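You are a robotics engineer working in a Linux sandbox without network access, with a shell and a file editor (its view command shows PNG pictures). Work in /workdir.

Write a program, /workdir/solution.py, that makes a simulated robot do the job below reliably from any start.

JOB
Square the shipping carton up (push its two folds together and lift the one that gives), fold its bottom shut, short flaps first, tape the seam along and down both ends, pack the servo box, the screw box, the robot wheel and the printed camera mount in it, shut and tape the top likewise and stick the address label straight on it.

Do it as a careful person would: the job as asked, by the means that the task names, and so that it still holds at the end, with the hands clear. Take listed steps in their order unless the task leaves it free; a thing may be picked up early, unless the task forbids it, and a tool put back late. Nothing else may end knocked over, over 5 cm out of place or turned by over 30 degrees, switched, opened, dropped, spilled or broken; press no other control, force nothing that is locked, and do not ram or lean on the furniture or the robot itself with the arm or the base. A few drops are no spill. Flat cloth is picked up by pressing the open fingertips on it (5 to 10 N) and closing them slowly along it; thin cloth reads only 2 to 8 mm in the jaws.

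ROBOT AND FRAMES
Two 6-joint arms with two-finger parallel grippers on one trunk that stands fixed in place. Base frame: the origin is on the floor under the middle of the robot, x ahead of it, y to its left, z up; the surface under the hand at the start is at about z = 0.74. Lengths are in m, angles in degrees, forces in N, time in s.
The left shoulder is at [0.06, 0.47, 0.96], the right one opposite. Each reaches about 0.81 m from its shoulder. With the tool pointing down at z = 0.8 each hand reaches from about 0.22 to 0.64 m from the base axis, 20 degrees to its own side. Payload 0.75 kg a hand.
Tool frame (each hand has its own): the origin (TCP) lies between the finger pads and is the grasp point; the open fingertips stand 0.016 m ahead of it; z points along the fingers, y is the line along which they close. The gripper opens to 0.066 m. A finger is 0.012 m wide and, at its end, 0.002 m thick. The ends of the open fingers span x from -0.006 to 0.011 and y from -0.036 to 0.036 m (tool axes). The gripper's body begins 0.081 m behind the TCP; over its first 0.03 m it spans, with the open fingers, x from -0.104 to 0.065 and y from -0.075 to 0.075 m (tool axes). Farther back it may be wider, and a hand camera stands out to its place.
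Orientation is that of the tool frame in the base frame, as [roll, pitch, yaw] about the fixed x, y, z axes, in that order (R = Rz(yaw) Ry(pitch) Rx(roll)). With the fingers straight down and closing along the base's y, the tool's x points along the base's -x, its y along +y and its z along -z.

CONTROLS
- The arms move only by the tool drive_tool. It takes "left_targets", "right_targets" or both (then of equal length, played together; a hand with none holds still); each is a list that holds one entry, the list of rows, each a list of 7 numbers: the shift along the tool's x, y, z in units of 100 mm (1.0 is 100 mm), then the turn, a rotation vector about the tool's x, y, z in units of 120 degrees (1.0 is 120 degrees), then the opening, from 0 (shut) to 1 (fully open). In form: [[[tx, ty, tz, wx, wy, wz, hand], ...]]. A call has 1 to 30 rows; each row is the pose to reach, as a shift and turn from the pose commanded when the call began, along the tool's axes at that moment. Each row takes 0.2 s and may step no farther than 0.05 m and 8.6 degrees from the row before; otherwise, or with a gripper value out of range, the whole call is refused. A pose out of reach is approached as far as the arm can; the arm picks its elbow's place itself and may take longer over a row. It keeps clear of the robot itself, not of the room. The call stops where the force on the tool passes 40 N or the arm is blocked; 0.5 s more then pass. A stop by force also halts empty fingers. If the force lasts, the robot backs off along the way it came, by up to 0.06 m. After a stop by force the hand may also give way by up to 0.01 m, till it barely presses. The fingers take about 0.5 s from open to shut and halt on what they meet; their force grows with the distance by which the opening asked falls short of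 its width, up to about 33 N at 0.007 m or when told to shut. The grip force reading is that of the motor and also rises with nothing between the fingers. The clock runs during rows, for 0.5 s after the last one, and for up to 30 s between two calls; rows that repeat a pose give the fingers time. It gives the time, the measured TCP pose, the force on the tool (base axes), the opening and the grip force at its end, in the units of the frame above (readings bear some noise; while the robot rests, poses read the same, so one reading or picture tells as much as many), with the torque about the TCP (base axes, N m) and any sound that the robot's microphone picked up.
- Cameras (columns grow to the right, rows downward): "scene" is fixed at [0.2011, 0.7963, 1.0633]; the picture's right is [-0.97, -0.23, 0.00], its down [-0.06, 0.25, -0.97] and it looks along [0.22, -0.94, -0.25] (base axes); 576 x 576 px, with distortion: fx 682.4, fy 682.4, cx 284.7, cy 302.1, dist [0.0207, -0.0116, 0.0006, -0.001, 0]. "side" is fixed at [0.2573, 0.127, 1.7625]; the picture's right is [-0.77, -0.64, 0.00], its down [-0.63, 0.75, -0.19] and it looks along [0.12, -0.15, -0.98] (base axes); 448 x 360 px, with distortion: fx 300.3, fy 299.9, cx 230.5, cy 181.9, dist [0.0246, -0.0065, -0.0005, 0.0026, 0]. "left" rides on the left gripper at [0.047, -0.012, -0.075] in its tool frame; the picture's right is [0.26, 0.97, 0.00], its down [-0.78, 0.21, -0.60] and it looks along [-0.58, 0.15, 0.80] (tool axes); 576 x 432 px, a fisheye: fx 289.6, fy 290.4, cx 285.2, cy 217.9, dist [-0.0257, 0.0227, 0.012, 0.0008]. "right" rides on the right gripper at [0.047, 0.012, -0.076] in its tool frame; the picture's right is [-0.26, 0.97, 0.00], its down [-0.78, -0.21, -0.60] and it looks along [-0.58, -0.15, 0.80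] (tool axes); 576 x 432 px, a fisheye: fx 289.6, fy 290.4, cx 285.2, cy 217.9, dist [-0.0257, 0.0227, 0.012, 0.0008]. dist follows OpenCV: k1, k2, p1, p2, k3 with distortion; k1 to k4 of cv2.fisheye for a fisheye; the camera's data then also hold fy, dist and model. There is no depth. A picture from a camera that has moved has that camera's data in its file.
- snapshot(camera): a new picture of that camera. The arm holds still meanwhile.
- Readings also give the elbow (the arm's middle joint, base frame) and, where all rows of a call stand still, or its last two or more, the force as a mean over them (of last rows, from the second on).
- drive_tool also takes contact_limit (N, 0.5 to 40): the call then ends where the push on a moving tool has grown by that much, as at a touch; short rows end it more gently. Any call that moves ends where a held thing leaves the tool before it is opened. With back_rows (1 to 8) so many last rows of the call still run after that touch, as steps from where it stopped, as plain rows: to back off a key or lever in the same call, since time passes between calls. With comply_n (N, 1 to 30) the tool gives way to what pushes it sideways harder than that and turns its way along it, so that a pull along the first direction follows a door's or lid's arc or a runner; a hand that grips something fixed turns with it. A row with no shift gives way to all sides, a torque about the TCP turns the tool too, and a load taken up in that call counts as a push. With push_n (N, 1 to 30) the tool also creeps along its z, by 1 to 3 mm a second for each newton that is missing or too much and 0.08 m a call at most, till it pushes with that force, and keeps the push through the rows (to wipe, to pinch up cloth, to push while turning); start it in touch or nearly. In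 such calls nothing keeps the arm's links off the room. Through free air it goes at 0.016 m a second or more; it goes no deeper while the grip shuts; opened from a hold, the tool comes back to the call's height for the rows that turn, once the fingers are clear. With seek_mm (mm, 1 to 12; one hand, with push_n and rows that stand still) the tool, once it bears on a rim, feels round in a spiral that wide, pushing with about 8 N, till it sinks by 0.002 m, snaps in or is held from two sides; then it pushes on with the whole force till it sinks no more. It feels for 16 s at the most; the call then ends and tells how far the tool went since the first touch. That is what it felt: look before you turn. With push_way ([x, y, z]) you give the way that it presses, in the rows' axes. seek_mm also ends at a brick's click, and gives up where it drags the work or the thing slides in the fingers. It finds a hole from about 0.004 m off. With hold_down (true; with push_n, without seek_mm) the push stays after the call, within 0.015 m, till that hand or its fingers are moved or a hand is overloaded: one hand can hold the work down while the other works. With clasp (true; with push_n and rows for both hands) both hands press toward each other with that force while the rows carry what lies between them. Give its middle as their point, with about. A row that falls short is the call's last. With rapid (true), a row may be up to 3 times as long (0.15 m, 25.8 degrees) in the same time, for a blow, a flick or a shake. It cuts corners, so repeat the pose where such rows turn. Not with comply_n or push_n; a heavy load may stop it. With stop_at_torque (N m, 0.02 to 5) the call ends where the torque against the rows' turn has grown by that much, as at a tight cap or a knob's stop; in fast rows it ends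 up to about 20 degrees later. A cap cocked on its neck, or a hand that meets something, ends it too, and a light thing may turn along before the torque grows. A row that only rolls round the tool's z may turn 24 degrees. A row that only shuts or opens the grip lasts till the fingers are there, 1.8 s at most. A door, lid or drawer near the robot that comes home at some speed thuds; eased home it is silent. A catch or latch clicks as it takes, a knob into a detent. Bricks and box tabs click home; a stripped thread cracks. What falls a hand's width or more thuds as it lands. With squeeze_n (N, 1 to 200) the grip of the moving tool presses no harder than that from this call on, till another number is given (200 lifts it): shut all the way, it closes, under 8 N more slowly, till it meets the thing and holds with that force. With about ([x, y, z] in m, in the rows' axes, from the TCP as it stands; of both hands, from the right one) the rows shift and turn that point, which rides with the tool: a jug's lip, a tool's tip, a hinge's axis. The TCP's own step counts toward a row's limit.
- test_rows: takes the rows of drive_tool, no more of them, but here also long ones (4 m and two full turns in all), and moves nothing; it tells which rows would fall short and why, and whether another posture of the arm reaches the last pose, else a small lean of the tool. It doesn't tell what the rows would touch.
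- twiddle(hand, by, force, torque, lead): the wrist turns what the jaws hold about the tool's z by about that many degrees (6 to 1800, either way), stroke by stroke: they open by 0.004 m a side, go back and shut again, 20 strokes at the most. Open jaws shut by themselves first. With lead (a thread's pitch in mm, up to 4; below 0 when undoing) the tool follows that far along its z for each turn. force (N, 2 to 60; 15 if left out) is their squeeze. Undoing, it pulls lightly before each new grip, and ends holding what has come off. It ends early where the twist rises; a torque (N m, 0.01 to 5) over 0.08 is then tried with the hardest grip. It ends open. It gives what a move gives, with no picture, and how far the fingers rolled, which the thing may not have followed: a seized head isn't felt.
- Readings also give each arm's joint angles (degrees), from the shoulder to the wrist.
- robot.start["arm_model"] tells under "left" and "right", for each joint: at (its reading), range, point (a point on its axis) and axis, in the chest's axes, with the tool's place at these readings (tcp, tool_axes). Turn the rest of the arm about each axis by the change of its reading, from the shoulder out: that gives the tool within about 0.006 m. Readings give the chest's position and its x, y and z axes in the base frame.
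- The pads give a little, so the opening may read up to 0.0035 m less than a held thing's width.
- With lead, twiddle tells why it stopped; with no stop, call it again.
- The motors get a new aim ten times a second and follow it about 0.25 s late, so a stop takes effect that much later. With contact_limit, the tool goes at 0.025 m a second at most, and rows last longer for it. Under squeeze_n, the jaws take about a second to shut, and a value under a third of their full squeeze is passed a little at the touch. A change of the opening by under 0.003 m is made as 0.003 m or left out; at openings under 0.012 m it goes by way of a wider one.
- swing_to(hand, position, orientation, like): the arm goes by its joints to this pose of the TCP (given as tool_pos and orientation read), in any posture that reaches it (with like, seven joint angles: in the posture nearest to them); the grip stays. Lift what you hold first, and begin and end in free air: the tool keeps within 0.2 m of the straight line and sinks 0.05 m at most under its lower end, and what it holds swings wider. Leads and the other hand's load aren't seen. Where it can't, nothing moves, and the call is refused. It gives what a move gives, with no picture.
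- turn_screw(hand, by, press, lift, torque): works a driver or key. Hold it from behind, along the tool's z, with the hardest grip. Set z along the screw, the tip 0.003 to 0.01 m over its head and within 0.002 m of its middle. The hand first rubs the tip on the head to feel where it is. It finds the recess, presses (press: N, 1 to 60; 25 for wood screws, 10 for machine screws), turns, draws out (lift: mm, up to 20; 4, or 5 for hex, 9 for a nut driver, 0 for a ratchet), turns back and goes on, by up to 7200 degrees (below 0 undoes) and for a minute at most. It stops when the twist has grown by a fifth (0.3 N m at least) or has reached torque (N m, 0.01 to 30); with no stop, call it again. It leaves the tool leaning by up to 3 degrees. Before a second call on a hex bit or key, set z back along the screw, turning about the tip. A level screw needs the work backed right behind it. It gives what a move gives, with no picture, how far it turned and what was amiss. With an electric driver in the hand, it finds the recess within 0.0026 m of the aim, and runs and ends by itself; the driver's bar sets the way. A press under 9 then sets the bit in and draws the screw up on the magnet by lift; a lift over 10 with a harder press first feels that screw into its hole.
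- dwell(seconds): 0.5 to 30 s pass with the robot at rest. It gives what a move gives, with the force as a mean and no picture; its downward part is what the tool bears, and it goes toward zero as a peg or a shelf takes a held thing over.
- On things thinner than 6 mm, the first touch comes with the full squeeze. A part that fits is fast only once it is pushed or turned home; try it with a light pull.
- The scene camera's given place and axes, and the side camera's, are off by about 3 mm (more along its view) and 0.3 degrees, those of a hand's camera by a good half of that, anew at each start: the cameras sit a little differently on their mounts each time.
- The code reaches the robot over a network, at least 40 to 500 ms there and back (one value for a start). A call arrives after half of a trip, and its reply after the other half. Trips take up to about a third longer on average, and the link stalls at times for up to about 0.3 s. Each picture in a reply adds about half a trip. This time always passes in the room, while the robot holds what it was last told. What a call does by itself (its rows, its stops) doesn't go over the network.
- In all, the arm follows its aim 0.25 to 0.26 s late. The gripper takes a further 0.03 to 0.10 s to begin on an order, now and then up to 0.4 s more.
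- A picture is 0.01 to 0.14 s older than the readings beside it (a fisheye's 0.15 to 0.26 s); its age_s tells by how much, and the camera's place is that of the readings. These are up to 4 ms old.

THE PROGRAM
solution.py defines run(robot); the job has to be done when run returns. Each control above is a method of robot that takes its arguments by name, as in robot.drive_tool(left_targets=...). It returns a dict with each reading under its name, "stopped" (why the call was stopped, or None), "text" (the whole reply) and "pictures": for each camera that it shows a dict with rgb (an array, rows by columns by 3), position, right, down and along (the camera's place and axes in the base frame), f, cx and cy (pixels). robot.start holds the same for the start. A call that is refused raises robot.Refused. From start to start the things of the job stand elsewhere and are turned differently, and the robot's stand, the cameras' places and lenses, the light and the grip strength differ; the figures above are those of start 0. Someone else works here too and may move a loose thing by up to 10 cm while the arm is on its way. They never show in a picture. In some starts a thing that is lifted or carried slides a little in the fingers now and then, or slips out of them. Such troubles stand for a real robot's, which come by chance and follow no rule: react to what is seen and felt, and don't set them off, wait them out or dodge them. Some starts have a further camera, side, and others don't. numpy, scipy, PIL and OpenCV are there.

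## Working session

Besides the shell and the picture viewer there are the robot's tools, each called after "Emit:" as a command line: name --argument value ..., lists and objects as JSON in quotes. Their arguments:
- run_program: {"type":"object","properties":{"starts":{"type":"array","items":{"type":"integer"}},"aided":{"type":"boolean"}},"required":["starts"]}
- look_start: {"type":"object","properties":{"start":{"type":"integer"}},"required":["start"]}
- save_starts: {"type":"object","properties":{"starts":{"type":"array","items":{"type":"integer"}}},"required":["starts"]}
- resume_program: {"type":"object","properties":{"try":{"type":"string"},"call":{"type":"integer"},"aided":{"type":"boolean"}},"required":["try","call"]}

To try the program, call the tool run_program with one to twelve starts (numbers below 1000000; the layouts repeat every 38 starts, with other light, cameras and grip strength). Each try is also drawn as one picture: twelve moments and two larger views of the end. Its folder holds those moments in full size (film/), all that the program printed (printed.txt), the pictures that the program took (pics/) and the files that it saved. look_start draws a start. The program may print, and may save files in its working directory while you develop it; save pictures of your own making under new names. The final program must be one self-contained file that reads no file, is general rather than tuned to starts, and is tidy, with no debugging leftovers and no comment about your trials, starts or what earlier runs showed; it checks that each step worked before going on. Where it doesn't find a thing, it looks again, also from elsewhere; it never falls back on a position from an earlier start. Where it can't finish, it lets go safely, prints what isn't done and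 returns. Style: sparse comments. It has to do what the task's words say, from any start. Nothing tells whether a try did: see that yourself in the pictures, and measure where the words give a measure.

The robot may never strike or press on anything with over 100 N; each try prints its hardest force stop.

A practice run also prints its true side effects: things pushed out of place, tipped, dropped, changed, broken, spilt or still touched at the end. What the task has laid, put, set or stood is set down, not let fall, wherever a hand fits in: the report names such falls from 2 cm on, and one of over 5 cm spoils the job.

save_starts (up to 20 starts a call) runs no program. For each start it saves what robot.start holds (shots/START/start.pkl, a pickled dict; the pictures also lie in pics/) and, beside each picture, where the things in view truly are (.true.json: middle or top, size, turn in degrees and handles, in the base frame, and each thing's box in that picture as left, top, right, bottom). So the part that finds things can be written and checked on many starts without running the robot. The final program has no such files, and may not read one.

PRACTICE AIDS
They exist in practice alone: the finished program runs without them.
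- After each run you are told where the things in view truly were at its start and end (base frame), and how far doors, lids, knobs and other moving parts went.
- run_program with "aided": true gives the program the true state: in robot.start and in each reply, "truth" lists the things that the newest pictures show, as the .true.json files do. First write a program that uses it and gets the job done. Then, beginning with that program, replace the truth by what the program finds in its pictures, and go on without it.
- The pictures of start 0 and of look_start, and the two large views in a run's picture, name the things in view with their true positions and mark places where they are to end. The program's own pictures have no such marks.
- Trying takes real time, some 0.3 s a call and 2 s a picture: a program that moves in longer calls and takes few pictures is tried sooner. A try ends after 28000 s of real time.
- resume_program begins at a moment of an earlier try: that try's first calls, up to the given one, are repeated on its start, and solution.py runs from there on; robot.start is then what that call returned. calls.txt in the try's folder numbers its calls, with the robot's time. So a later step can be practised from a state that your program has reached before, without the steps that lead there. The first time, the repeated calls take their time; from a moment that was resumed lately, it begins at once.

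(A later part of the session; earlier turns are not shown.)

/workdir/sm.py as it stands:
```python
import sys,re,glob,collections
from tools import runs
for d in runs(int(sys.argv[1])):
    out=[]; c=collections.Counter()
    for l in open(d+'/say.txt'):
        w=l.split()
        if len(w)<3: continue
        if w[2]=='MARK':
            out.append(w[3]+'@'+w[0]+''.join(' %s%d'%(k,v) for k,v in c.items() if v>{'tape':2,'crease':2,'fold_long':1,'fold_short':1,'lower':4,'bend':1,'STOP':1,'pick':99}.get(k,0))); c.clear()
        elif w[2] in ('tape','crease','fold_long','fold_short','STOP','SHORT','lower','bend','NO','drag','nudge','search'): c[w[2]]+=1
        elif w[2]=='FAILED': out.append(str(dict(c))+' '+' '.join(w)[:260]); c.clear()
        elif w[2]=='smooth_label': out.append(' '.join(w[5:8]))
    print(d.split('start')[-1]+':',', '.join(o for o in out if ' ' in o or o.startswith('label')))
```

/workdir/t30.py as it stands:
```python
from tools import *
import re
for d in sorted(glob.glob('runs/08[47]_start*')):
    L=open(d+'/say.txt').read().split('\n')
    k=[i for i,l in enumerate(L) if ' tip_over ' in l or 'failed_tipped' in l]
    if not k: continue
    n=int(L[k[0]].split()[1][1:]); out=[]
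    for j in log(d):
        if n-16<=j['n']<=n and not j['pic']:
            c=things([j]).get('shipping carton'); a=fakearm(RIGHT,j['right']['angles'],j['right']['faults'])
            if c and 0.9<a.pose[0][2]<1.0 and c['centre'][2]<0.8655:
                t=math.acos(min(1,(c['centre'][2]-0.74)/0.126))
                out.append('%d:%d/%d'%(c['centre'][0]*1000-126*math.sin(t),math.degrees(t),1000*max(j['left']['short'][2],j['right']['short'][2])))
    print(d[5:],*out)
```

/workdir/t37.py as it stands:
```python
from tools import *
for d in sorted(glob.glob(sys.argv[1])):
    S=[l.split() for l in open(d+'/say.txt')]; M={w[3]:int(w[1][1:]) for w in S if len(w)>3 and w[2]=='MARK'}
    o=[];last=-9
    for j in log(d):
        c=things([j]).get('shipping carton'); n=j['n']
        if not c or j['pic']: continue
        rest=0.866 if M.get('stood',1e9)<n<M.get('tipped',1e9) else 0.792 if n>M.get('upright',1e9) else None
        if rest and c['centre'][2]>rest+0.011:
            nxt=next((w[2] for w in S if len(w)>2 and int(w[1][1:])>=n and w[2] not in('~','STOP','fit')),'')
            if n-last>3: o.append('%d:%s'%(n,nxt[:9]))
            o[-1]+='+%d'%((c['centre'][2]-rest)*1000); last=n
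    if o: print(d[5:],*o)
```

Emit:
run_program --starts '[138,140,122,144,118,114,124,132,142,135]' --aided true

```text
start 138: the program ran to its end; ended at 1559 s after 782 calls; force stops 0; side effects: none; picture: runs/088_start138/film.png
truly, at the start (base frame, m): shipping carton middle [0.431, -0.222, 0.742], turned -92.0 degrees; servo box middle [0.328, -0.037, 0.754], turned 38.0 degrees; shipping carton inside top [0.386, -0.22, 0.818], turned -92.0 degrees; screw box middle [0.332, 0.066, 0.756], turned -88.0 degrees; robot wheel middle [0.443, 0.118, 0.751], turned 111.0 degrees; printed camera mount middle [0.366, 0.194, 0.757], turned -122.0 degrees; address label middle [0.446, -0.032, 0.815], turned -76.0 degrees; shipping carton left bottom flap middle [0.347, -0.189, 0.748], turned to 0.0 degrees (shut 90.0, open 0.0); shipping carton front bottom flap middle [0.342, -0.219, 0.742], turned to 0.0 degrees (shut 90.0, open 0.0); shipping carton left wall middle [0.432, -0.192, 0.748], turned to 2.0 degrees (shut 90.0, open 0.0); shipping carton back bottom flap middle [0.337, -0.369, 0.751], turned to 0.0 degrees (shut 90.0, open 0.0); shipping carton left top flap middle [0.516, -0.194, 0.748], turned to 0.0 degrees (shut 90.0, open 0.0); shipping carton back wall middle [0.426, -0.371, 0.751], turned to 178.0 degrees (shut 90.0, open 0.0); shipping carton front top flap middle [0.519, -0.224, 0.742], turned to 0.0 degrees (shut 90.0, open 0.0); label feeder middle [0.472, -0.026, 0.777], turned -76.0 degrees; shipping carton right bottom flap middle [0.34, -0.399, 0.744], turned to -0.0 degrees (shut 90.0, open 0.0)
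truly, at the end (base frame, m): shipping carton middle [0.441, -0.233, 0.742], turned -114.0 degrees; servo box middle [0.359, 0.103, 0.754], turned 1.0 degrees; shipping carton inside top [0.4, -0.215, 0.819], turned -114.0 degrees; screw box middle [0.28, 0.163, 0.756], turned -180.0 degrees; robot wheel middle [0.541, 0.179, 0.751], turned 142.0 degrees; printed camera mount middle [0.366, 0.194, 0.757], turned -122.0 degrees; address label middle [0.439, 0.004, 0.815], turned -78.0 degrees; shipping carton left bottom flap middle [0.375, -0.172, 0.748], turned to 0.0 degrees (shut 90.0, open 0.0); shipping carton front bottom flap middle [0.359, -0.198, 0.742], turned to -0.0 degrees (shut 90.0, open 0.0); shipping carton left wall middle [0.453, -0.206, 0.748], turned to 2.0 degrees (shut 90.0, open 0.0); label feeder middle [0.464, 0.01, 0.777], turned -78.0 degrees; shipping carton back wall middle [0.381, -0.371, 0.751], turned to 178.0 degrees (shut 90.0, open 0.0); shipping carton back bottom flap middle [0.3, -0.335, 0.751], turned to 0.4 degrees (shut 90.0, open 0.0); shipping carton right bottom flap middle [0.291, -0.364, 0.744], turned to -0.0 degrees (shut 90.0, open 0.0); shipping carton left top flap middle [0.531, -0.24, 0.748], turned to 0.0 degrees (shut 90.0, open 0.0); shipping carton back top flap middle [0.462, -0.406, 0.751], turned to 0.5 degrees (shut 90.0, open 0.0)
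truly, parts that move: shipping carton left bottom flap turns from 90 (shut) to 0 (open) degrees: 0 at the start, 0 to 0 on the way, 0 at the end; shipping carton front bottom flap turns from 90 (shut) to 0 (open) degrees: 0 at the start, 0 to 0 on the way, -0 at the end; shipping carton left wall turns from 90 (shut) to 0 (open) degrees: 2 at the start, 2 to 2 on the way, 2 at the end; shipping carton back bottom flap turns from 90 (shut) to 0 (open) degrees: 0 at the start, 0 to 0.4 on the way, 0.4 at the end; shipping carton left top flap turns from 90 (shut) to 0 (open) degrees: 0 at the start, 0 to 0 on the way, 0 at the end; shipping carton back wall turns from 90 (shut) to 0 (open) degrees: 178 at the start, 178 to 178 on the way, 178 at the end; shipping carton front top flap turns from 90 (shut) to 0 (open) degrees: 0 at the start, 0 to 0 on the way, 0 at the end; shipping carton right bottom flap turns from 90 (shut) to 0 (open) degrees: -0 at the start, -0 to -0 on the way, -0 at the end
FAILED Failed('the flat carton could not be brought within reach')

start 140: the program ran to its end; ended at 2945 s after 1796 calls; force stops 0; side effects: none; picture: runs/088_start140/film.png
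truly, at the start (base frame, m): servo box middle [0.53, 0.048, 0.754], turned -53.0 degrees; shipping carton inside top [0.47, -0.125, 0.818], turned -90.0 degrees; screw box middle [0.545, 0.247, 0.756], turned -133.0 degrees; robot wheel middle [0.414, 0.253, 0.751], turned 141.0 degrees; printed camera mount middle [0.452, 0.038, 0.757], turned 105.0 degrees; address label middle [0.64, 0.1, 0.815], turned -90.0 degrees; shipping carton front bottom flap middle [0.426, -0.125, 0.742], turned to 0.0 degrees (shut 90.0, open 0.0); shipping carton left bottom flap middle [0.43, -0.095, 0.748], turned to 0.0 degrees (shut 90.0, open 0.0); shipping carton back bottom flap middle [0.426, -0.275, 0.751], turned to 0.0 degrees (shut 90.0, open 0.0); shipping carton right bottom flap middle [0.43, -0.305, 0.744], turned to -0.0 degrees (shut 90.0, open 0.0); shipping carton left wall middle [0.515, -0.095, 0.748], turned to 2.0 degrees (shut 90.0, open 0.0); shipping carton back wall middle [0.515, -0.275, 0.751], turned to 178.0 degrees (shut 90.0, open 0.0); shipping carton right wall middle [0.515, -0.305, 0.744], turned to 2.0 degrees (shut 90.0, open 0.0); shipping carton left top flap middle [0.6, -0.095, 0.748], turned to 0.0 degrees (shut 90.0, open 0.0); shipping carton front top flap middle [0.604, -0.125, 0.742], turned to 0.0 degrees (shut 90.0, open 0.0); shipping carton back top flap middle [0.604, -0.275, 0.751], turned to 0.0 degrees (shut 90.0, open 0.0)
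truly, at the end (base frame, m): shipping carton middle [0.338, -0.14, 0.793], turned 92.0 degrees; servo box middle [0.374, 0.091, 0.754], turned -45.0 degrees; shipping carton inside top [0.415, -0.138, 0.748], turned 92.0 degrees; screw box middle [0.545, 0.247, 0.756], turned -133.0 degrees; robot wheel middle [0.414, 0.253, 0.751], turned 141.0 degrees; printed camera mount middle [0.462, 0.159, 0.757], turned 0.0 degrees; address label middle [0.64, 0.1, 0.815], turned -90.0 degrees; shipping carton right top flap middle [0.412, -0.028, 0.878], turned to 0.5 degrees (shut 90.0, open 0.0); shipping carton front top flap middle [0.314, -0.141, 0.873], turned to -41.0 degrees (shut 90.0, open 0.0); shipping carton left top flap middle [0.419, -0.241, 0.878], turned to 0.1 degrees (shut 90.0, open 0.0); shipping carton back top flap middle [0.513, -0.128, 0.875], turned to -32.8 degrees (shut 90.0, open 0.0); shipping carton right wall middle [0.412, -0.028, 0.793], turned to 87.5 degrees (shut 90.0, open 0.0); shipping carton left wall middle [0.418, -0.241, 0.793], turned to 87.5 degrees (shut 90.0, open 0.0); shipping carton right bottom flap middle [0.414, -0.066, 0.75], turned to 96.0 degrees (shut 90.0, open 0.0); shipping carton back wall middle [0.492, -0.129, 0.792], turned to 92.5 degrees (shut 90.0, open 0.0); shipping carton left bottom flap middle [0.415, -0.203, 0.747], turned to 91.4 degrees (shut 90.0, open 0.0)
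truly, parts that move: shipping carton front bottom flap turns from 90 (shut) to 0 (open) degrees: 0 at the start, 0 to 90.5 on the way, 89.6 at the end; shipping carton left bottom flap turns from 90 (shut) to 0 (open) degrees: 0 at the start, -10.5 to 160.4 on the way, 91.4 at the end; shipping carton back bottom flap turns from 90 (shut) to 0 (open) degrees: 0 at the start, -11.1 to 90.6 on the way, 90.2 at the end; shipping carton right bottom flap turns from 90 (shut) to 0 (open) degrees: -0 at the start, -0.1 to 165 on the way, 96 at the end; shipping carton left wall turns from 90 (shut) to 0 (open) degrees: 2 at the start, 2 to 135 on the way, 87.5 at the end; shipping carton back wall turns from 90 (shut) to 0 (open) degrees: 178 at the start, 45 to 178 on the way, 92.5 at the end; shipping carton right wall turns from 90 (shut) to 0 (open) degrees: 2 at the start, 2 to 135 on the way, 87.5 at the end; shipping carton left top flap turns from 90 (shut) to 0 (open) degrees: 0 at the start, -1.3 to 0.1 on the way, 0.1 at the end
FAILED Failed('the servo box could not be packed')

start 122: the program ran to its end; ended at 2014 s after 1213 calls; force stops 0; side effects: none; picture: runs/088_start122/film.png
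truly, at the start (base frame, m): shipping carton middle [0.522, -0.251, 0.742], turned -123.0 degrees; servo box middle [0.332, -0.117, 0.754], turned -140.0 degrees; shipping carton inside top [0.484, -0.227, 0.818], turned -123.0 degrees; screw box middle [0.42, 0.072, 0.756], turned -179.0 degrees; robot wheel middle [0.438, -0.035, 0.751], turned -170.0 degrees; printed camera mount middle [0.47, 0.164, 0.757], turned -177.0 degrees; address label middle [0.593, 0.025, 0.815], turned -85.0 degrees; shipping carton back bottom flap middle [0.366, -0.329, 0.751], turned to 0.0 degrees (shut 90.0, open 0.0); shipping carton front bottom flap middle [0.447, -0.203, 0.742], turned to 0.0 degrees (shut 90.0, open 0.0); shipping carton right bottom flap middle [0.353, -0.357, 0.744], turned to -0.0 degrees (shut 90.0, open 0.0); shipping carton left bottom flap middle [0.467, -0.18, 0.748], turned to 0.0 degrees (shut 90.0, open 0.0); shipping carton back wall middle [0.441, -0.377, 0.751], turned to 178.0 degrees (shut 90.0, open 0.0); shipping carton left wall middle [0.538, -0.225, 0.748], turned to 2.0 degrees (shut 90.0, open 0.0); label feeder middle [0.619, 0.027, 0.777], turned -85.0 degrees; shipping carton back top flap middle [0.516, -0.425, 0.751], turned to 0.0 degrees (shut 90.0, open 0.0); shipping carton front top flap middle [0.597, -0.299, 0.742], turned to 0.0 degrees (shut 90.0, open 0.0)
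truly, at the end (base frame, m): shipping carton middle [0.457, -0.127, 0.792], turned -80.0 degrees; servo box middle [0.347, -0.162, 0.76], turned 98.0 degrees; shipping carton inside top [0.381, -0.14, 0.748], turned -80.0 degrees; screw box middle [0.417, -0.147, 0.762], turned -82.0 degrees; printed camera mount middle [0.339, -0.107, 0.765], turned -170.0 degrees; address label middle [0.348, -0.142, 0.845], turned -172.0 degrees; shipping carton right top flap middle [0.393, -0.205, 0.839], turned to 90.0 degrees (shut 90.0, open 0.0); shipping carton right wall middle [0.398, -0.243, 0.792], turned to 91.8 degrees (shut 90.0, open 0.0); shipping carton back top flap middle [0.342, -0.141, 0.843], turned to 90.2 degrees (shut 90.0, open 0.0); shipping carton front top flap middle [0.419, -0.133, 0.843], turned to 90.3 degrees (shut 90.0, open 0.0); shipping carton back wall middle [0.305, -0.148, 0.792], turned to 88.2 degrees (shut 90.0, open 0.0); shipping carton left top flap middle [0.368, -0.07, 0.838], turned to 92.3 degrees (shut 90.0, open 0.0); shipping carton back bottom flap middle [0.342, -0.141, 0.742], turned to 90.0 degrees (shut 90.0, open 0.0); shipping carton front bottom flap middle [0.419, -0.133, 0.742], turned to 90.0 degrees (shut 90.0, open 0.0); shipping carton left wall middle [0.363, -0.032, 0.792], turned to 91.8 degrees (shut 90.0, open 0.0); shipping carton left bottom flap middle [0.368, -0.07, 0.745], turned to 89.7 degrees (shut 90.0, open 0.0)
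truly, parts that move: shipping carton back bottom flap turns from 90 (shut) to 0 (open) degrees: 0 at the start, -5.5 to 90.4 on the way, 90 at the end; shipping carton front bottom flap turns from 90 (shut) to 0 (open) degrees: 0 at the start, 0 to 90.3 on the way, 90 at the end; shipping carton right bottom flap turns from 90 (shut) to 0 (open) degrees: -0 at the start, -0.2 to 156.8 on the way, 89.7 at the end; shipping carton left bottom flap turns from 90 (shut) to 0 (open) degrees: 0 at the start, 0 to 172 on the way, 89.7 at the end; shipping carton back wall turns from 90 (shut) to 0 (open) degrees: 178 at the start, 45 to 178 on the way, 88.2 at the end; shipping carton left wall turns from 90 (shut) to 0 (open) degrees: 2 at the start, 2 to 135 on the way, 91.8 at the end; shipping carton back top flap turns from 90 (shut) to 0 (open) degrees: 0 at the start, -47.6 to 90.4 on the way, 90.2 at the end; shipping carton front top flap turns from 90 (shut) to 0 (open) degrees: 0 at the start, -43.2 to 90.3 on the way, 90.3 at the end

start 144: the program ran to its end; ended at 2966 s after 2206 calls; force stops 1, the hardest at 40 N; side effects: none; picture: runs/088_start144/film.png
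truly, at the start (base frame, m): shipping carton middle [0.415, -0.225, 0.742], turned -90.0 degrees; servo box middle [0.298, 0.081, 0.754], turned -162.0 degrees; shipping carton inside top [0.37, -0.225, 0.818], turned -90.0 degrees; screw box middle [0.338, 0.175, 0.756], turned -160.0 degrees; robot wheel middle [0.478, 0.144, 0.751], turned -137.0 degrees; printed camera mount middle [0.402, 0.023, 0.757], turned -103.0 degrees; address label middle [0.54, 0.0, 0.815], turned -90.0 degrees; label feeder middle [0.566, 0.0, 0.777], turned -90.0 degrees; shipping carton back wall middle [0.415, -0.375, 0.751], turned to 178.0 degrees (shut 90.0, open 0.0); shipping carton back bottom flap middle [0.326, -0.375, 0.751], turned to 0.0 degrees (shut 90.0, open 0.0); shipping carton left wall middle [0.415, -0.195, 0.748], turned to 2.0 degrees (shut 90.0, open 0.0); shipping carton front bottom flap middle [0.326, -0.225, 0.742], turned to 0.0 degrees (shut 90.0, open 0.0); shipping carton left bottom flap middle [0.33, -0.195, 0.748], turned to 0.0 degrees (shut 90.0, open 0.0); shipping carton right wall middle [0.415, -0.405, 0.744], turned to 2.0 degrees (shut 90.0, open 0.0); shipping carton back top flap middle [0.504, -0.375, 0.751], turned to 0.0 degrees (shut 90.0, open 0.0); shipping carton right bottom flap middle [0.33, -0.405, 0.744], turned to -0.0 degrees (shut 90.0, open 0.0)
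truly, at the end (base frame, m): shipping carton middle [0.411, -0.151, 0.792], turned -104.0 degrees; servo box middle [0.292, -0.161, 0.761], turned -103.0 degrees; shipping carton inside top [0.337, -0.132, 0.748], turned -104.0 degrees; screw box middle [0.369, -0.158, 0.762], turned -104.0 degrees; robot wheel middle [0.377, -0.092, 0.758], turned -14.0 degrees; printed camera mount middle [0.308, -0.072, 0.765], turned -12.0 degrees; address label middle [0.303, -0.126, 0.846], turned 166.0 degrees; shipping carton right top flap middle [0.32, -0.199, 0.839], turned to 89.9 degrees (shut 90.0, open 0.0); shipping carton right wall middle [0.311, -0.236, 0.792], turned to 89.8 degrees (shut 90.0, open 0.0); shipping carton front top flap middle [0.374, -0.141, 0.843], turned to 90.2 degrees (shut 90.0, open 0.0); shipping carton back top flap middle [0.299, -0.123, 0.843], turned to 90.2 degrees (shut 90.0, open 0.0); shipping carton back wall middle [0.262, -0.113, 0.792], turned to 90.2 degrees (shut 90.0, open 0.0); shipping carton left top flap middle [0.354, -0.065, 0.839], turned to 89.9 degrees (shut 90.0, open 0.0); shipping carton front bottom flap middle [0.374, -0.141, 0.742], turned to 90.0 degrees (shut 90.0, open 0.0); shipping carton back bottom flap middle [0.299, -0.123, 0.742], turned to 90.0 degrees (shut 90.0, open 0.0); red tape gun middle [0.474, -0.587, 0.769], turned 12.0 degrees
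truly, parts that move: shipping carton back wall turns from 90 (shut) to 0 (open) degrees: 178 at the start, 45 to 178 on the way, 90.2 at the end; shipping carton back bottom flap turns from 90 (shut) to 0 (open) degrees: 0 at the start, -5.6 to 90.3 on the way, 90 at the end; shipping carton left wall turns from 90 (shut) to 0 (open) degrees: 2 at the start, 2 to 135 on the way, 89.8 at the end; shipping carton front bottom flap turns from 90 (shut) to 0 (open) degrees: 0 at the start, -0.2 to 90.3 on the way, 90 at the end; shipping carton left bottom flap turns from 90 (shut) to 0 (open) degrees: 0 at the start, 0 to 155.4 on the way, 89.7 at the end; shipping carton right wall turns from 90 (shut) to 0 (open) degrees: 2 at the start, 2 to 135 on the way, 89.8 at the end; shipping carton back top flap turns from 90 (shut) to 0 (open) degrees: 0 at the start, -67.3 to 90.3 on the way, 90.2 at the end; shipping carton right bottom flap turns from 90 (shut) to 0 (open) degrees: -0 at the start, -0 to 155 on the way, 89.7 at the end

start 118: the program ran to its end; ended at 1720 s after 1113 calls; force stops 0; side effects: none; picture: runs/088_start118/film.png
truly, at the start (base frame, m): shipping carton middle [0.43, 0.004, 0.742], turned -92.0 degrees; servo box middle [0.339, 0.165, 0.754], turned 2.0 degrees; shipping carton inside top [0.385, 0.005, 0.818], turned -92.0 degrees; screw box middle [0.375, 0.351, 0.756], turned 37.0 degrees; robot wheel middle [0.436, 0.258, 0.751], turned -33.0 degrees; printed camera mount middle [0.287, 0.364, 0.757], turned -155.0 degrees; address label middle [0.565, 0.264, 0.815], turned -121.0 degrees; shipping carton left bottom flap middle [0.346, 0.036, 0.748], turned to 0.0 degrees (shut 90.0, open 0.0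); shipping carton front bottom flap middle [0.341, 0.006, 0.742], turned to 0.0 degrees (shut 90.0, open 0.0); shipping carton back bottom flap middle [0.337, -0.143, 0.751], turned to 0.0 degrees (shut 90.0, open 0.0); shipping carton left wall middle [0.431, 0.034, 0.748], turned to 2.0 degrees (shut 90.0, open 0.0); shipping carton right bottom flap middle [0.34, -0.174, 0.744], turned to -0.0 degrees (shut 90.0, open 0.0); shipping carton back wall middle [0.425, -0.146, 0.751], turned to 178.0 degrees (shut 90.0, open 0.0); shipping carton right wall middle [0.424, -0.176, 0.744], turned to 2.0 degrees (shut 90.0, open 0.0); shipping carton left top flap middle [0.516, 0.031, 0.748], turned to 0.0 degrees (shut 90.0, open 0.0); shipping carton front top flap middle [0.519, 0.001, 0.742], turned to 0.0 degrees (shut 90.0, open 0.0)
truly, at the end (base frame, m): shipping carton middle [0.43, -0.145, 0.792], turned -93.0 degrees; servo box middle [0.313, -0.174, 0.761], turned 89.0 degrees; shipping carton inside top [0.353, -0.141, 0.748], turned -93.0 degrees; screw box middle [0.388, -0.157, 0.762], turned 86.0 degrees; robot wheel middle [0.39, -0.102, 0.758], turned 114.0 degrees; printed camera mount middle [0.32, -0.1, 0.765], turned -2.0 degrees; address label middle [0.324, -0.139, 0.846], turned 177.0 degrees; shipping carton right top flap middle [0.35, -0.208, 0.839], turned to 89.9 degrees (shut 90.0, open 0.0); shipping carton right wall middle [0.347, -0.247, 0.792], turned to 90.6 degrees (shut 90.0, open 0.0); shipping carton back top flap middle [0.315, -0.137, 0.843], turned to 90.2 degrees (shut 90.0, open 0.0); shipping carton front top flap middle [0.392, -0.143, 0.843], turned to 90.2 degrees (shut 90.0, open 0.0); red tape gun middle [0.458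, -0.353, 0.769], turned 17.0 degrees; shipping carton back wall middle [0.277, -0.134, 0.792], turned to 89.4 degrees (shut 90.0, open 0.0); shipping carton left top flap middle [0.357, -0.071, 0.839], turned to 89.9 degrees (shut 90.0, open 0.0); shipping carton back bottom flap middle [0.315, -0.137, 0.742], turned to 90.0 degrees (shut 90.0, open 0.0); shipping carton front bottom flap middle [0.392, -0.143, 0.742], turned to 90.0 degrees (shut 90.0, open 0.0)
truly, parts that move: shipping carton left bottom flap turns from 90 (shut) to 0 (open) degrees: 0 at the start, 0 to 157.1 on the way, 89.7 at the end; shipping carton front bottom flap turns from 90 (shut) to 0 (open) degrees: 0 at the start, 0 to 90.3 on the way, 90 at the end; shipping carton back bottom flap turns from 90 (shut) to 0 (open) degrees: 0 at the start, -5.7 to 90.3 on the way, 90 at the end; shipping carton left wall turns from 90 (shut) to 0 (open) degrees: 2 at the start, 2 to 135 on the way, 90.6 at the end; shipping carton right bottom flap turns from 90 (shut) to 0 (open) degrees: -0 at the start, -0.1 to 150.7 on the way, 89.7 at the end; shipping carton back wall turns from 90 (shut) to 0 (open) degrees: 178 at the start, 45 to 178 on the way, 89.4 at the end; shipping carton right wall turns from 90 (shut) to 0 (open) degrees: 2 at the start, 2 to 135 on the way, 90.6 at the end; shipping carton left top flap turns from 90 (shut) to 0 (open) degrees: 0 at the start, -0.2 to 148.2 on the way, 89.9 at the end

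start 114: the program ran to its end; ended at 1872 s after 1158 calls; force stops 0; side effects: none; picture: runs/088_start114/film.png
truly, at the start (base frame, m): shipping carton middle [0.427, -0.12, 0.742], turned -117.0 degrees; servo box middle [0.292, 0.128, 0.754], turned -13.0 degrees; shipping carton inside top [0.387, -0.1, 0.818], turned -117.0 degrees; screw box middle [0.409, 0.29, 0.756], turned 156.0 degrees; robot wheel middle [0.391, 0.151, 0.751], turned 16.0 degrees; printed camera mount middle [0.401, 0.064, 0.757], turned 89.0 degrees; address label middle [0.565, 0.12, 0.815], turned -64.0 degrees; shipping carton front bottom flap middle [0.347, -0.08, 0.742], turned to 0.0 degrees (shut 90.0, open 0.0); shipping carton back bottom flap middle [0.28, -0.214, 0.751], turned to 0.0 degrees (shut 90.0, open 0.0); shipping carton left bottom flap middle [0.364, -0.055, 0.748], turned to 0.0 degrees (shut 90.0, open 0.0); shipping carton back wall middle [0.359, -0.254, 0.751], turned to 178.0 degrees (shut 90.0, open 0.0); shipping carton left wall middle [0.44, -0.093, 0.748], turned to 2.0 degrees (shut 90.0, open 0.0); shipping carton right bottom flap middle [0.27, -0.242, 0.744], turned to -0.0 degrees (shut 90.0, open 0.0); shipping carton left top flap middle [0.516, -0.131, 0.748], turned to 0.0 degrees (shut 90.0, open 0.0); shipping carton front top flap middle [0.506, -0.16, 0.742], turned to 0.0 degrees (shut 90.0, open 0.0); shipping carton back top flap middle [0.439, -0.294, 0.751], turned to 0.0 degrees (shut 90.0, open 0.0)
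truly, at the end (base frame, m): shipping carton middle [0.434, -0.143, 0.792], turned -93.0 degrees; servo box middle [0.319, -0.159, 0.76], turned -93.0 degrees; screw box middle [0.392, -0.156, 0.762], turned -93.0 degrees; robot wheel middle [0.394, -0.094, 0.758], turned 129.0 degrees; printed camera mount middle [0.324, -0.098, 0.765], turned -1.0 degrees; address label middle [0.323, -0.14, 0.845], turned 176.0 degrees; shipping carton right top flap middle [0.353, -0.208, 0.839], turned to 90.0 degrees (shut 90.0, open 0.0); shipping carton right wall middle [0.351, -0.246, 0.792], turned to 89.3 degrees (shut 90.0, open 0.0); shipping carton back top flap middle [0.318, -0.138, 0.843], turned to 90.2 degrees (shut 90.0, open 0.0); shipping carton front top flap middle [0.396, -0.141, 0.843], turned to 90.3 degrees (shut 90.0, open 0.0); red tape gun middle [0.448, -0.436, 0.769], turned 14.0 degrees; shipping carton back wall middle [0.28, -0.136, 0.792], turned to 90.7 degrees (shut 90.0, open 0.0); shipping carton left top flap middle [0.361, -0.071, 0.839], turned to 90.3 degrees (shut 90.0, open 0.0); shipping carton back bottom flap middle [0.318, -0.138, 0.742], turned to 90.0 degrees (shut 90.0, open 0.0); shipping carton front bottom flap middle [0.396, -0.141, 0.742], turned to 90.0 degrees (shut 90.0, open 0.0); shipping carton left wall middle [0.363, -0.033, 0.792], turned to 89.3 degrees (shut 90.0, open 0.0)
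truly, parts that move: shipping carton front bottom flap turns from 90 (shut) to 0 (open) degrees: 0 at the start, 0 to 90.3 on the way, 90 at the end; shipping carton back bottom flap turns from 90 (shut) to 0 (open) degrees: 0 at the start, -9.2 to 90.3 on the way, 90 at the end; shipping carton left bottom flap turns from 90 (shut) to 0 (open) degrees: 0 at the start, 0 to 157.7 on the way, 89.7 at the end; shipping carton back wall turns from 90 (shut) to 0 (open) degrees: 178 at the start, 45 to 178 on the way, 90.7 at the end; shipping carton left wall turns from 90 (shut) to 0 (open) degrees: 2 at the start, 2 to 135 on the way, 89.3 at the end; shipping carton right bottom flap turns from 90 (shut) to 0 (open) degrees: -0 at the start, -0.3 to 152.4 on the way, 89.7 at the end; shipping carton left top flap turns from 90 (shut) to 0 (open) degrees: 0 at the start, 0 to 150.3 on the way, 90.3 at the end; shipping carton front top flap turns from 90 (shut) to 0 (open) degrees: 0 at the start, -73.6 to 90.3 on the way, 90.3 at the end

start 124: the program ran to its end; ended at 1668 s after 1139 calls; force stops 0; side effects: none; picture: runs/088_start124/film.png
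truly, at the start (base frame, m): shipping carton middle [0.415, -0.225, 0.742], turned -90.0 degrees; servo box middle [0.32, 0.165, 0.754], turned 62.0 degrees; shipping carton inside top [0.37, -0.225, 0.818], turned -90.0 degrees; screw box middle [0.422, 0.062, 0.756], turned -65.0 degrees; robot wheel middle [0.295, 0.071, 0.751], turned -43.0 degrees; printed camera mount middle [0.495, 0.114, 0.757], turned -165.0 degrees; address label middle [0.54, 0.0, 0.815], turned -90.0 degrees; shipping carton left wall middle [0.415, -0.195, 0.748], turned to 2.0 degrees (shut 90.0, open 0.0); shipping carton back wall middle [0.415, -0.375, 0.751], turned to 178.0 degrees (shut 90.0, open 0.0); shipping carton left top flap middle [0.5, -0.195, 0.748], turned to 0.0 degrees (shut 90.0, open 0.0); shipping carton front top flap middle [0.504, -0.225, 0.742], turned to 0.0 degrees (shut 90.0, open 0.0); shipping carton left bottom flap middle [0.33, -0.195, 0.748], turned to 0.0 degrees (shut 90.0, open 0.0); shipping carton front bottom flap middle [0.326, -0.225, 0.742], turned to 0.0 degrees (shut 90.0, open 0.0); shipping carton back top flap middle [0.504, -0.375, 0.751], turned to 0.0 degrees (shut 90.0, open 0.0); shipping carton back bottom flap middle [0.326, -0.375, 0.751], turned to 0.0 degrees (shut 90.0, open 0.0); shipping carton right wall middle [0.415, -0.405, 0.744], turned to 2.0 degrees (shut 90.0, open 0.0)
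truly, at the end (base frame, m): shipping carton middle [0.427, -0.126, 0.792], turned -79.0 degrees; servo box middle [0.323, -0.189, 0.761], turned 99.0 degrees; shipping carton inside top [0.352, -0.141, 0.748], turned -79.0 degrees; screw box middle [0.394, -0.172, 0.763], turned -79.0 degrees; robot wheel middle [0.382, -0.1, 0.758], turned 146.0 degrees; printed camera mount middle [0.311, -0.107, 0.765], turned 10.0 degrees; address label middle [0.324, -0.144, 0.845], turned -170.0 degrees; shipping carton right top flap middle [0.365, -0.207, 0.839], turned to 89.7 degrees (shut 90.0, open 0.0); shipping carton right wall middle [0.371, -0.244, 0.792], turned to 91.0 degrees (shut 90.0, open 0.0); shipping carton back top flap middle [0.313, -0.145, 0.843], turned to 90.0 degrees (shut 90.0, open 0.0); shipping carton front top flap middle [0.39, -0.133, 0.843], turned to 89.9 degrees (shut 90.0, open 0.0); shipping carton back wall middle [0.276, -0.152, 0.792], turned to 89.0 degrees (shut 90.0, open 0.0); shipping carton left top flap middle [0.338, -0.072, 0.839], turned to 89.7 degrees (shut 90.0, open 0.0); shipping carton back bottom flap middle [0.313, -0.145, 0.742], turned to 90.0 degrees (shut 90.0, open 0.0); shipping carton front bottom flap middle [0.39, -0.133, 0.742], turned to 90.0 degrees (shut 90.0, open 0.0); red tape gun middle [0.463, -0.597, 0.769], turned 11.0 degrees
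truly, parts that move: shipping carton left wall turns from 90 (shut) to 0 (open) degrees: 2 at the start, 2 to 135 on the way, 91 at the end; shipping carton back wall turns from 90 (shut) to 0 (open) degrees: 178 at the start, 45 to 178 on the way, 89 at the end; shipping carton left top flap turns from 90 (shut) to 0 (open) degrees: 0 at the start, 0 to 145.6 on the way, 89.7 at the end; shipping carton front top flap turns from 90 (shut) to 0 (open) degrees: 0 at the start, -62.5 to 90.3 on the way, 89.9 at the end; shipping carton left bottom flap turns from 90 (shut) to 0 (open) degrees: 0 at the start, 0 to 155.7 on the way, 89.7 at the end; shipping carton front bottom flap turns from 90 (shut) to 0 (open) degrees: 0 at the start, 0 to 90.3 on the way, 90 at the end; shipping carton back top flap turns from 90 (shut) to 0 (open) degrees: 0 at the start, -48.1 to 90.3 on the way, 90 at the end; shipping carton back bottom flap turns from 90 (shut) to 0 (open) degrees: 0 at the start, -9.1 to 90.3 on the way, 90 at the end

start 132: the program ran to its end; ended at 1718 s after 1089 calls; force stops 0; side effects: none; picture: runs/088_start132/film.png
truly, at the start (base frame, m): shipping carton middle [0.443, -0.197, 0.742], turned -106.0 degrees; servo box middle [0.29, -0.017, 0.754], turned -115.0 degrees; shipping carton inside top [0.4, -0.185, 0.818], turned -106.0 degrees; screw box middle [0.319, 0.239, 0.756], turned -59.0 degrees; robot wheel middle [0.446, 0.189, 0.751], turned 167.0 degrees; printed camera mount middle [0.279, 0.163, 0.757], turned -17.0 degrees; address label middle [0.445, 0.044, 0.815], turned -94.0 degrees; shipping carton front bottom flap middle [0.357, -0.173, 0.742], turned to 0.0 degrees (shut 90.0, open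 0.0); shipping carton back bottom flap middle [0.317, -0.317, 0.751], turned to 0.0 degrees (shut 90.0, open 0.0); shipping carton left bottom flap middle [0.369, -0.145, 0.748], turned to 0.0 degrees (shut 90.0, open 0.0); shipping carton back wall middle [0.402, -0.341, 0.751], turned to 178.0 degrees (shut 90.0, open 0.0); shipping carton left wall middle [0.451, -0.168, 0.748], turned to 2.0 degrees (shut 90.0, open 0.0); label feeder middle [0.471, 0.042, 0.777], turned -94.0 degrees; shipping carton right bottom flap middle [0.312, -0.347, 0.744], turned to -0.0 degrees (shut 90.0, open 0.0); shipping carton right wall middle [0.394, -0.37, 0.744], turned to 2.0 degrees (shut 90.0, open 0.0); shipping carton left top flap middle [0.533, -0.191, 0.748], turned to 0.0 degrees (shut 90.0, open 0.0)
truly, at the end (base frame, m): shipping carton middle [0.423, -0.159, 0.792], turned -99.0 degrees; servo box middle [0.311, -0.166, 0.76], turned -97.0 degrees; shipping carton inside top [0.347, -0.146, 0.748], turned -99.0 degrees; screw box middle [0.381, -0.169, 0.762], turned -95.0 degrees; robot wheel middle [0.386, -0.106, 0.758], turned -53.0 degrees; printed camera mount middle [0.318, -0.11, 0.765], turned -2.0 degrees; address label middle [0.311, -0.146, 0.845], turned 171.0 degrees; shipping carton right top flap middle [0.334, -0.217, 0.839], turned to 90.0 degrees (shut 90.0, open 0.0); shipping carton right wall middle [0.33, -0.255, 0.792], turned to 87.4 degrees (shut 90.0, open 0.0); shipping carton back top flap middle [0.308, -0.147, 0.843], turned to 90.3 degrees (shut 90.0, open 0.0); shipping carton front top flap middle [0.385, -0.152, 0.843], turned to 90.3 degrees (shut 90.0, open 0.0); shipping carton back wall middle [0.27, -0.141, 0.792],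 turned to 92.6 degrees (shut 90.0, open 0.0); shipping carton left top flap middle [0.359, -0.082, 0.839], turned to 90.0 degrees (shut 90.0, open 0.0); red tape gun middle [0.365, -0.596, 0.769], turned 20.0 degrees; shipping carton back bottom flap middle [0.308, -0.147, 0.742], turned to 90.0 degrees (shut 90.0, open 0.0); shipping carton front bottom flap middle [0.385, -0.152, 0.742], turned to 90.0 degrees (shut 90.0, open 0.0)
truly, parts that move: shipping carton front bottom flap turns from 90 (shut) to 0 (open) degrees: 0 at the start, 0 to 90.3 on the way, 90 at the end; shipping carton back bottom flap turns from 90 (shut) to 0 (open) degrees: 0 at the start, -7.2 to 90.3 on the way, 90 at the end; shipping carton left bottom flap turns from 90 (shut) to 0 (open) degrees: 0 at the start, 0 to 154.2 on the way, 89.7 at the end; shipping carton back wall turns from 90 (shut) to 0 (open) degrees: 178 at the start, 45 to 178 on the way, 92.6 at the end; shipping carton left wall turns from 90 (shut) to 0 (open) degrees: 2 at the start, 2 to 135 on the way, 87.4 at the end; shipping carton right bottom flap turns from 90 (shut) to 0 (open) degrees: -0 at the start, -0 to 151.8 on the way, 89.7 at the end; shipping carton right wall turns from 90 (shut) to 0 (open) degrees: 2 at the start, 2 to 135 on the way, 87.4 at the end; shipping carton left top flap turns from 90 (shut) to 0 (open) degrees: 0 at the start, 0 to 150.5 on the way, 90 at the end

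start 142: the program ran to its end; ended at 2111 s after 1346 calls; force stops 1, the hardest at 45 N; side effects: none; picture: runs/088_start142/film.png
truly, at the start (base frame, m): shipping carton middle [0.493, -0.221, 0.742], turned -81.0 degrees; servo box middle [0.352, 0.21, 0.754], turned 108.0 degrees; shipping carton inside top [0.449, -0.229, 0.818], turned -81.0 degrees; screw box middle [0.467, 0.227, 0.756], turned -164.0 degrees; robot wheel middle [0.512, -0.061, 0.751], turned -104.0 degrees; printed camera mount middle [0.406, -0.01, 0.757], turned -66.0 degrees; address label middle [0.557, 0.072, 0.815], turned -63.0 degrees; shipping carton left bottom flap middle [0.404, -0.206, 0.748], turned to 0.0 degrees (shut 90.0, open 0.0); shipping carton front bottom flap middle [0.405, -0.236, 0.742], turned to 0.0 degrees (shut 90.0, open 0.0); shipping carton left wall middle [0.488, -0.192, 0.748], turned to 2.0 degrees (shut 90.0, open 0.0); shipping carton back bottom flap middle [0.43, -0.384, 0.751], turned to 0.0 degrees (shut 90.0, open 0.0); label feeder middle [0.581, 0.084, 0.777], turned -63.0 degrees; shipping carton right bottom flap middle [0.438, -0.413, 0.744], turned to -0.0 degrees (shut 90.0, open 0.0); shipping carton back wall middle [0.517, -0.369, 0.751], turned to 178.0 degrees (shut 90.0, open 0.0); shipping carton left top flap middle [0.572, -0.178, 0.748], turned to 0.0 degrees (shut 90.0, open 0.0); shipping carton right wall middle [0.522, -0.399, 0.744], turned to 2.0 degrees (shut 90.0, open 0.0)
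truly, at the end (base frame, m): shipping carton middle [0.447, -0.129, 0.792], turned -86.0 degrees; shipping carton inside top [0.371, -0.134, 0.748], turned -86.0 degrees; screw box middle [0.409, -0.147, 0.762], turned -89.0 degrees; robot wheel middle [0.366, -0.088, 0.758], turned 46.0 degrees; printed camera mount middle [0.319, -0.119, 0.763], turned 4.0 degrees; address label middle [0.342, -0.134, 0.845], turned -176.0 degrees; shipping carton right top flap middle [0.376, -0.2, 0.839], turned to 89.9 degrees (shut 90.0, open 0.0); shipping carton right wall middle [0.377, -0.238, 0.792], turned to 92.0 degrees (shut 90.0, open 0.0); shipping carton back top flap middle [0.332, -0.131, 0.843], turned to 90.2 degrees (shut 90.0, open 0.0); shipping carton front top flap middle [0.409, -0.132, 0.843], turned to 90.2 degrees (shut 90.0, open 0.0); shipping carton back wall middle [0.294, -0.134, 0.792], turned to 88.0 degrees (shut 90.0, open 0.0); shipping carton left top flap middle [0.365, -0.063, 0.836], turned to 94.1 degrees (shut 90.0, open 0.0); shipping carton back bottom flap middle [0.332, -0.131, 0.742], turned to 90.0 degrees (shut 90.0, open 0.0); shipping carton front bottom flap middle [0.409, -0.132, 0.742], turned to 90.0 degrees (shut 90.0, open 0.0); shipping carton left wall middle [0.364, -0.025, 0.792], turned to 92.0 degrees (shut 90.0, open 0.0); red tape gun middle [0.54, -0.536, 0.769], turned -4.0 degrees
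truly, parts that move: shipping carton left bottom flap turns from 90 (shut) to 0 (open) degrees: 0 at the start, 0 to 172 on the way, 89.7 at the end; shipping carton front bottom flap turns from 90 (shut) to 0 (open) degrees: 0 at the start, 0 to 90.5 on the way, 90 at the end; shipping carton left wall turns from 90 (shut) to 0 (open) degrees: 2 at the start, 2 to 135 on the way, 92 at the end; shipping carton back bottom flap turns from 90 (shut) to 0 (open) degrees: 0 at the start, -11.1 to 90.4 on the way, 90 at the end; shipping carton right bottom flap turns from 90 (shut) to 0 (open) degrees: -0 at the start, -0 to 156.4 on the way, 89.7 at the end; shipping carton back wall turns from 90 (shut) to 0 (open) degrees: 178 at the start, 45 to 178 on the way, 88 at the end; shipping carton left top flap turns from 90 (shut) to 0 (open) degrees: 0 at the start, 0 to 156.6 on the way, 94.1 at the end; shipping carton right wall turns from 90 (shut) to 0 (open) degrees: 2 at the start, 2 to 135 on the way, 92 at the end

start 135: the program ran to its end; ended at 1873 s after 1110 calls; force stops 0; side effects: none; picture: runs/088_start135/film.png
truly, at the start (base frame, m): shipping carton middle [0.455, -0.195, 0.742], turned -91.0 degrees; servo box middle [0.361, -0.001, 0.754], turned -91.0 degrees; shipping carton inside top [0.41, -0.195, 0.818], turned -91.0 degrees; screw box middle [0.4, 0.213, 0.756], turned 101.0 degrees; robot wheel middle [0.384, 0.101, 0.751], turned -41.0 degrees; printed camera mount middle [0.334, 0.189, 0.757], turned 163.0 degrees; address label middle [0.54, 0.05, 0.815], turned -90.0 degrees; shipping carton left bottom flap middle [0.37, -0.164, 0.748], turned to 0.0 degrees (shut 90.0, open 0.0); shipping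 carton front bottom flap middle [0.366, -0.194, 0.742], turned to 0.0 degrees (shut 90.0, open 0.0); shipping carton left wall middle [0.455, -0.165, 0.748], turned to 2.0 degrees (shut 90.0, open 0.0); shipping carton back bottom flap middle [0.364, -0.344, 0.751], turned to 0.0 degrees (shut 90.0, open 0.0); label feeder middle [0.566, 0.05, 0.777], turned -90.0 degrees; shipping carton right bottom flap middle [0.368, -0.374, 0.744], turned to -0.0 degrees (shut 90.0, open 0.0); shipping carton back wall middle [0.453, -0.345, 0.751], turned to 178.0 degrees (shut 90.0, open 0.0); shipping carton left top flap middle [0.54, -0.166, 0.748], turned to 0.0 degrees (shut 90.0, open 0.0); shipping carton front top flap middle [0.544, -0.196, 0.742], turned to 0.0 degrees (shut 90.0, open 0.0)
truly, at the end (base frame, m): shipping carton middle [0.428, -0.148, 0.792], turned -100.0 degrees; screw box middle [0.387, -0.159, 0.762], turned 79.0 degrees; robot wheel middle [0.395, -0.095, 0.758], turned 123.0 degrees; printed camera mount middle [0.324, -0.085, 0.765], turned 171.0 degrees; address label middle [0.319, -0.13, 0.846], turned 170.0 degrees; shipping carton right top flap middle [0.342, -0.201, 0.839], turned to 89.9 degrees (shut 90.0, open 0.0); shipping carton right wall middle [0.334, -0.238, 0.792], turned to 91.3 degrees (shut 90.0, open 0.0); shipping carton front top flap middle [0.391, -0.141, 0.843], turned to 90.3 degrees (shut 90.0, open 0.0); shipping carton back top flap middle [0.315, -0.124, 0.843], turned to 90.2 degrees (shut 90.0, open 0.0); shipping carton back wall middle [0.278, -0.118, 0.792], turned to 88.7 degrees (shut 90.0, open 0.0); shipping carton left top flap middle [0.364, -0.065, 0.837], turned to 92.9 degrees (shut 90.0,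 open 0.0); red tape gun middle [0.461, -0.548, 0.769], turned 12.0 degrees; shipping carton front bottom flap middle [0.391, -0.141, 0.742], turned to 90.0 degrees (shut 90.0, open 0.0); shipping carton back bottom flap middle [0.315, -0.124, 0.742], turned to 90.0 degrees (shut 90.0, open 0.0); shipping carton left wall middle [0.371, -0.028, 0.792], turned to 91.3 degrees (shut 90.0, open 0.0); shipping carton left bottom flap middle [0.364, -0.065, 0.745], turned to 89.7 degrees (shut 90.0, open 0.0)
truly, parts that move: shipping carton left bottom flap turns from 90 (shut) to 0 (open) degrees: 0 at the start, 0 to 154.1 on the way, 89.7 at the end; shipping carton front bottom flap turns from 90 (shut) to 0 (open) degrees: 0 at the start, 0 to 90.3 on the way, 90 at the end; shipping carton left wall turns from 90 (shut) to 0 (open) degrees: 2 at the start, 2 to 135 on the way, 91.3 at the end; shipping carton back bottom flap turns from 90 (shut) to 0 (open) degrees: 0 at the start, -7.9 to 90.3 on the way, 90 at the end; shipping carton right bottom flap turns from 90 (shut) to 0 (open) degrees: -0 at the start, -0.2 to 154.7 on the way, 89.7 at the end; shipping carton back wall turns from 90 (shut) to 0 (open) degrees: 178 at the start, 45 to 178 on the way, 88.7 at the end; shipping carton left top flap turns from 90 (shut) to 0 (open) degrees: 0 at the start, 0 to 156.7 on the way, 92.9 at the end; shipping carton front top flap turns from 90 (shut) to 0 (open) degrees: 0 at the start, -63.4 to 90.3 on the way, 90.3 at the end
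```

```bash
cd /workdir && python3 sm.py 88 | sed 's/ line [0-9]*,\? in [a-z_]*//g; s/FAILED Failed//g; s/fold_short2 //g; s/ fold_long2//g' | cut -c1-420; python3 t37.py 'runs/088_start*'; sed -i 's#runs/08\[47\]_start#runs/088_start#' t30.py; python3 t30.py | cut -c1-70
```

```text
114: square@190 drag1 bend2, folded@424 crease3, screw@1099 search1, folded2@1496 crease4, 3,-34,2 yaw -1, labelled@1858, label@1858
118: square@111 drag1, folded@342 crease3, folded2@1357 crease3, 0,-29,3 yaw 0, labelled@1706, label@1706
122: square@309 drag3 bend2, folded@508 STOP2, folded2@1579 STOP2, -4,-33,2 yaw -2, labelled@1999, label@1999
124: square@134 drag1, folded@350 crease3 STOP2, folded2@1295 crease3, -2,-28,2 yaw -1, labelled@1655, label@1655
132: square@190 drag4, folded@408, folded2@1318 SHORT2, 5,-36,2 yaw 0, labelled@1704, label@1704
135: square@156 drag1, folded@390, packed@1250 search1, folded2@1427, {'tape': 1, 'NO': 1} 1632 #973 ('the tape gun is not to be seen'), 1,-34,3 yaw 0, labelled@1859, label@1859
138: {'STOP': 2, 'drag': 8} 338 #197 ('the flat carton could not be brought within reach'), {'drag': 8} 570 #314 ('the flat carton could not be brought within reach'), {'drag': 8} 810 #431 ('the flat carton could not be brought within reach'), {'drag': 8} 1061 #548 ('the flat carton could not be brought within reach'), {'drag': 8} 1311 #665 ('the flat carton could not be brought within reach'), {'drag': 8} 1559 #782 
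140: {'search': 13, 'nudge': 13} 291 #139 ('the items could not be moved out of the way'), square@536 search7 nudge7 drag1, folded@850 STOP6 fold_short3 crease5, {} 1502 #930 ('the servo box could not be packed'), {} 1793 #1104 ('the servo box could not be packed'), {} 2083 #1278 ('the servo box could not be packed'), {} 2372 #1453 ('the servo box could not be packed'), {} 2658 #1623 ('the servo box could not be pack
142: square@150 drag1, folded@383 STOP2 crease3, {'NO': 1} 439 #266 ('the tape gun is not to be seen'), {'STOP': 1} 1189 #746 ('something slipped out of the right hand'), folded2@1731 STOP3 crease4 fold_long4, -2,-28,2 yaw 0, labelled@2097, label@2097
144: square@210 drag1 bend2, folded@392 STOP2, {} 693 #492 ('the carton did not tip over'), folded2@1496 fold_long3 SHORT1, {'STOP': 1} 1516 #1034 ('something slipped out of the right hand'), {'tape': 6} 2040 #1474 ('the seam could not be taped'), {'tape': 6} 2696 #2020 ('the seam could not be taped'), 2,-34,3 yaw 0, labelled@2954, label@2954
088_start118 493:bend_long+13
088_start140 304:fold_shor+59
088_start142 973:bend_long+21+34+16+12 987:bend_long+25+25
088_start144 481:FAILED+12
088_start114 361:7/1 329:28/0 328:41/-1 327:52/0 296:70/0 293:79/0 287
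088_start118 347:19/0 366:27/1 376:35/-4 377:45/-18 405:21/-3 266:31/-
088_start122 357:25/0 338:39/0 338:51/0 339:62/-3 320:76/-1 314:84/-1 
088_start124 344:21/0 361:30/0 364:41/-4 364:51/-17 374:31/-1 247:37/-
088_start132 323:30/3 324:41/-1 323:52/-4 289:71/0 286:81/0 281:88/0 2
088_start135 326:28/2 326:41/0 326:51/-1 277:72/1 282:81/1 278:88/2 28
088_start140 317:46/0 328:51/1 357:55/-1 358:65/-1 362:74/-1 363:82/-2
088_start142 378:17/2 365:31/1 363:45/-1 364:55/-4 343:71/-1 333:81/-2
088_start144 374:10/0 382:22/0 413:27/-2 470:16/-4
```

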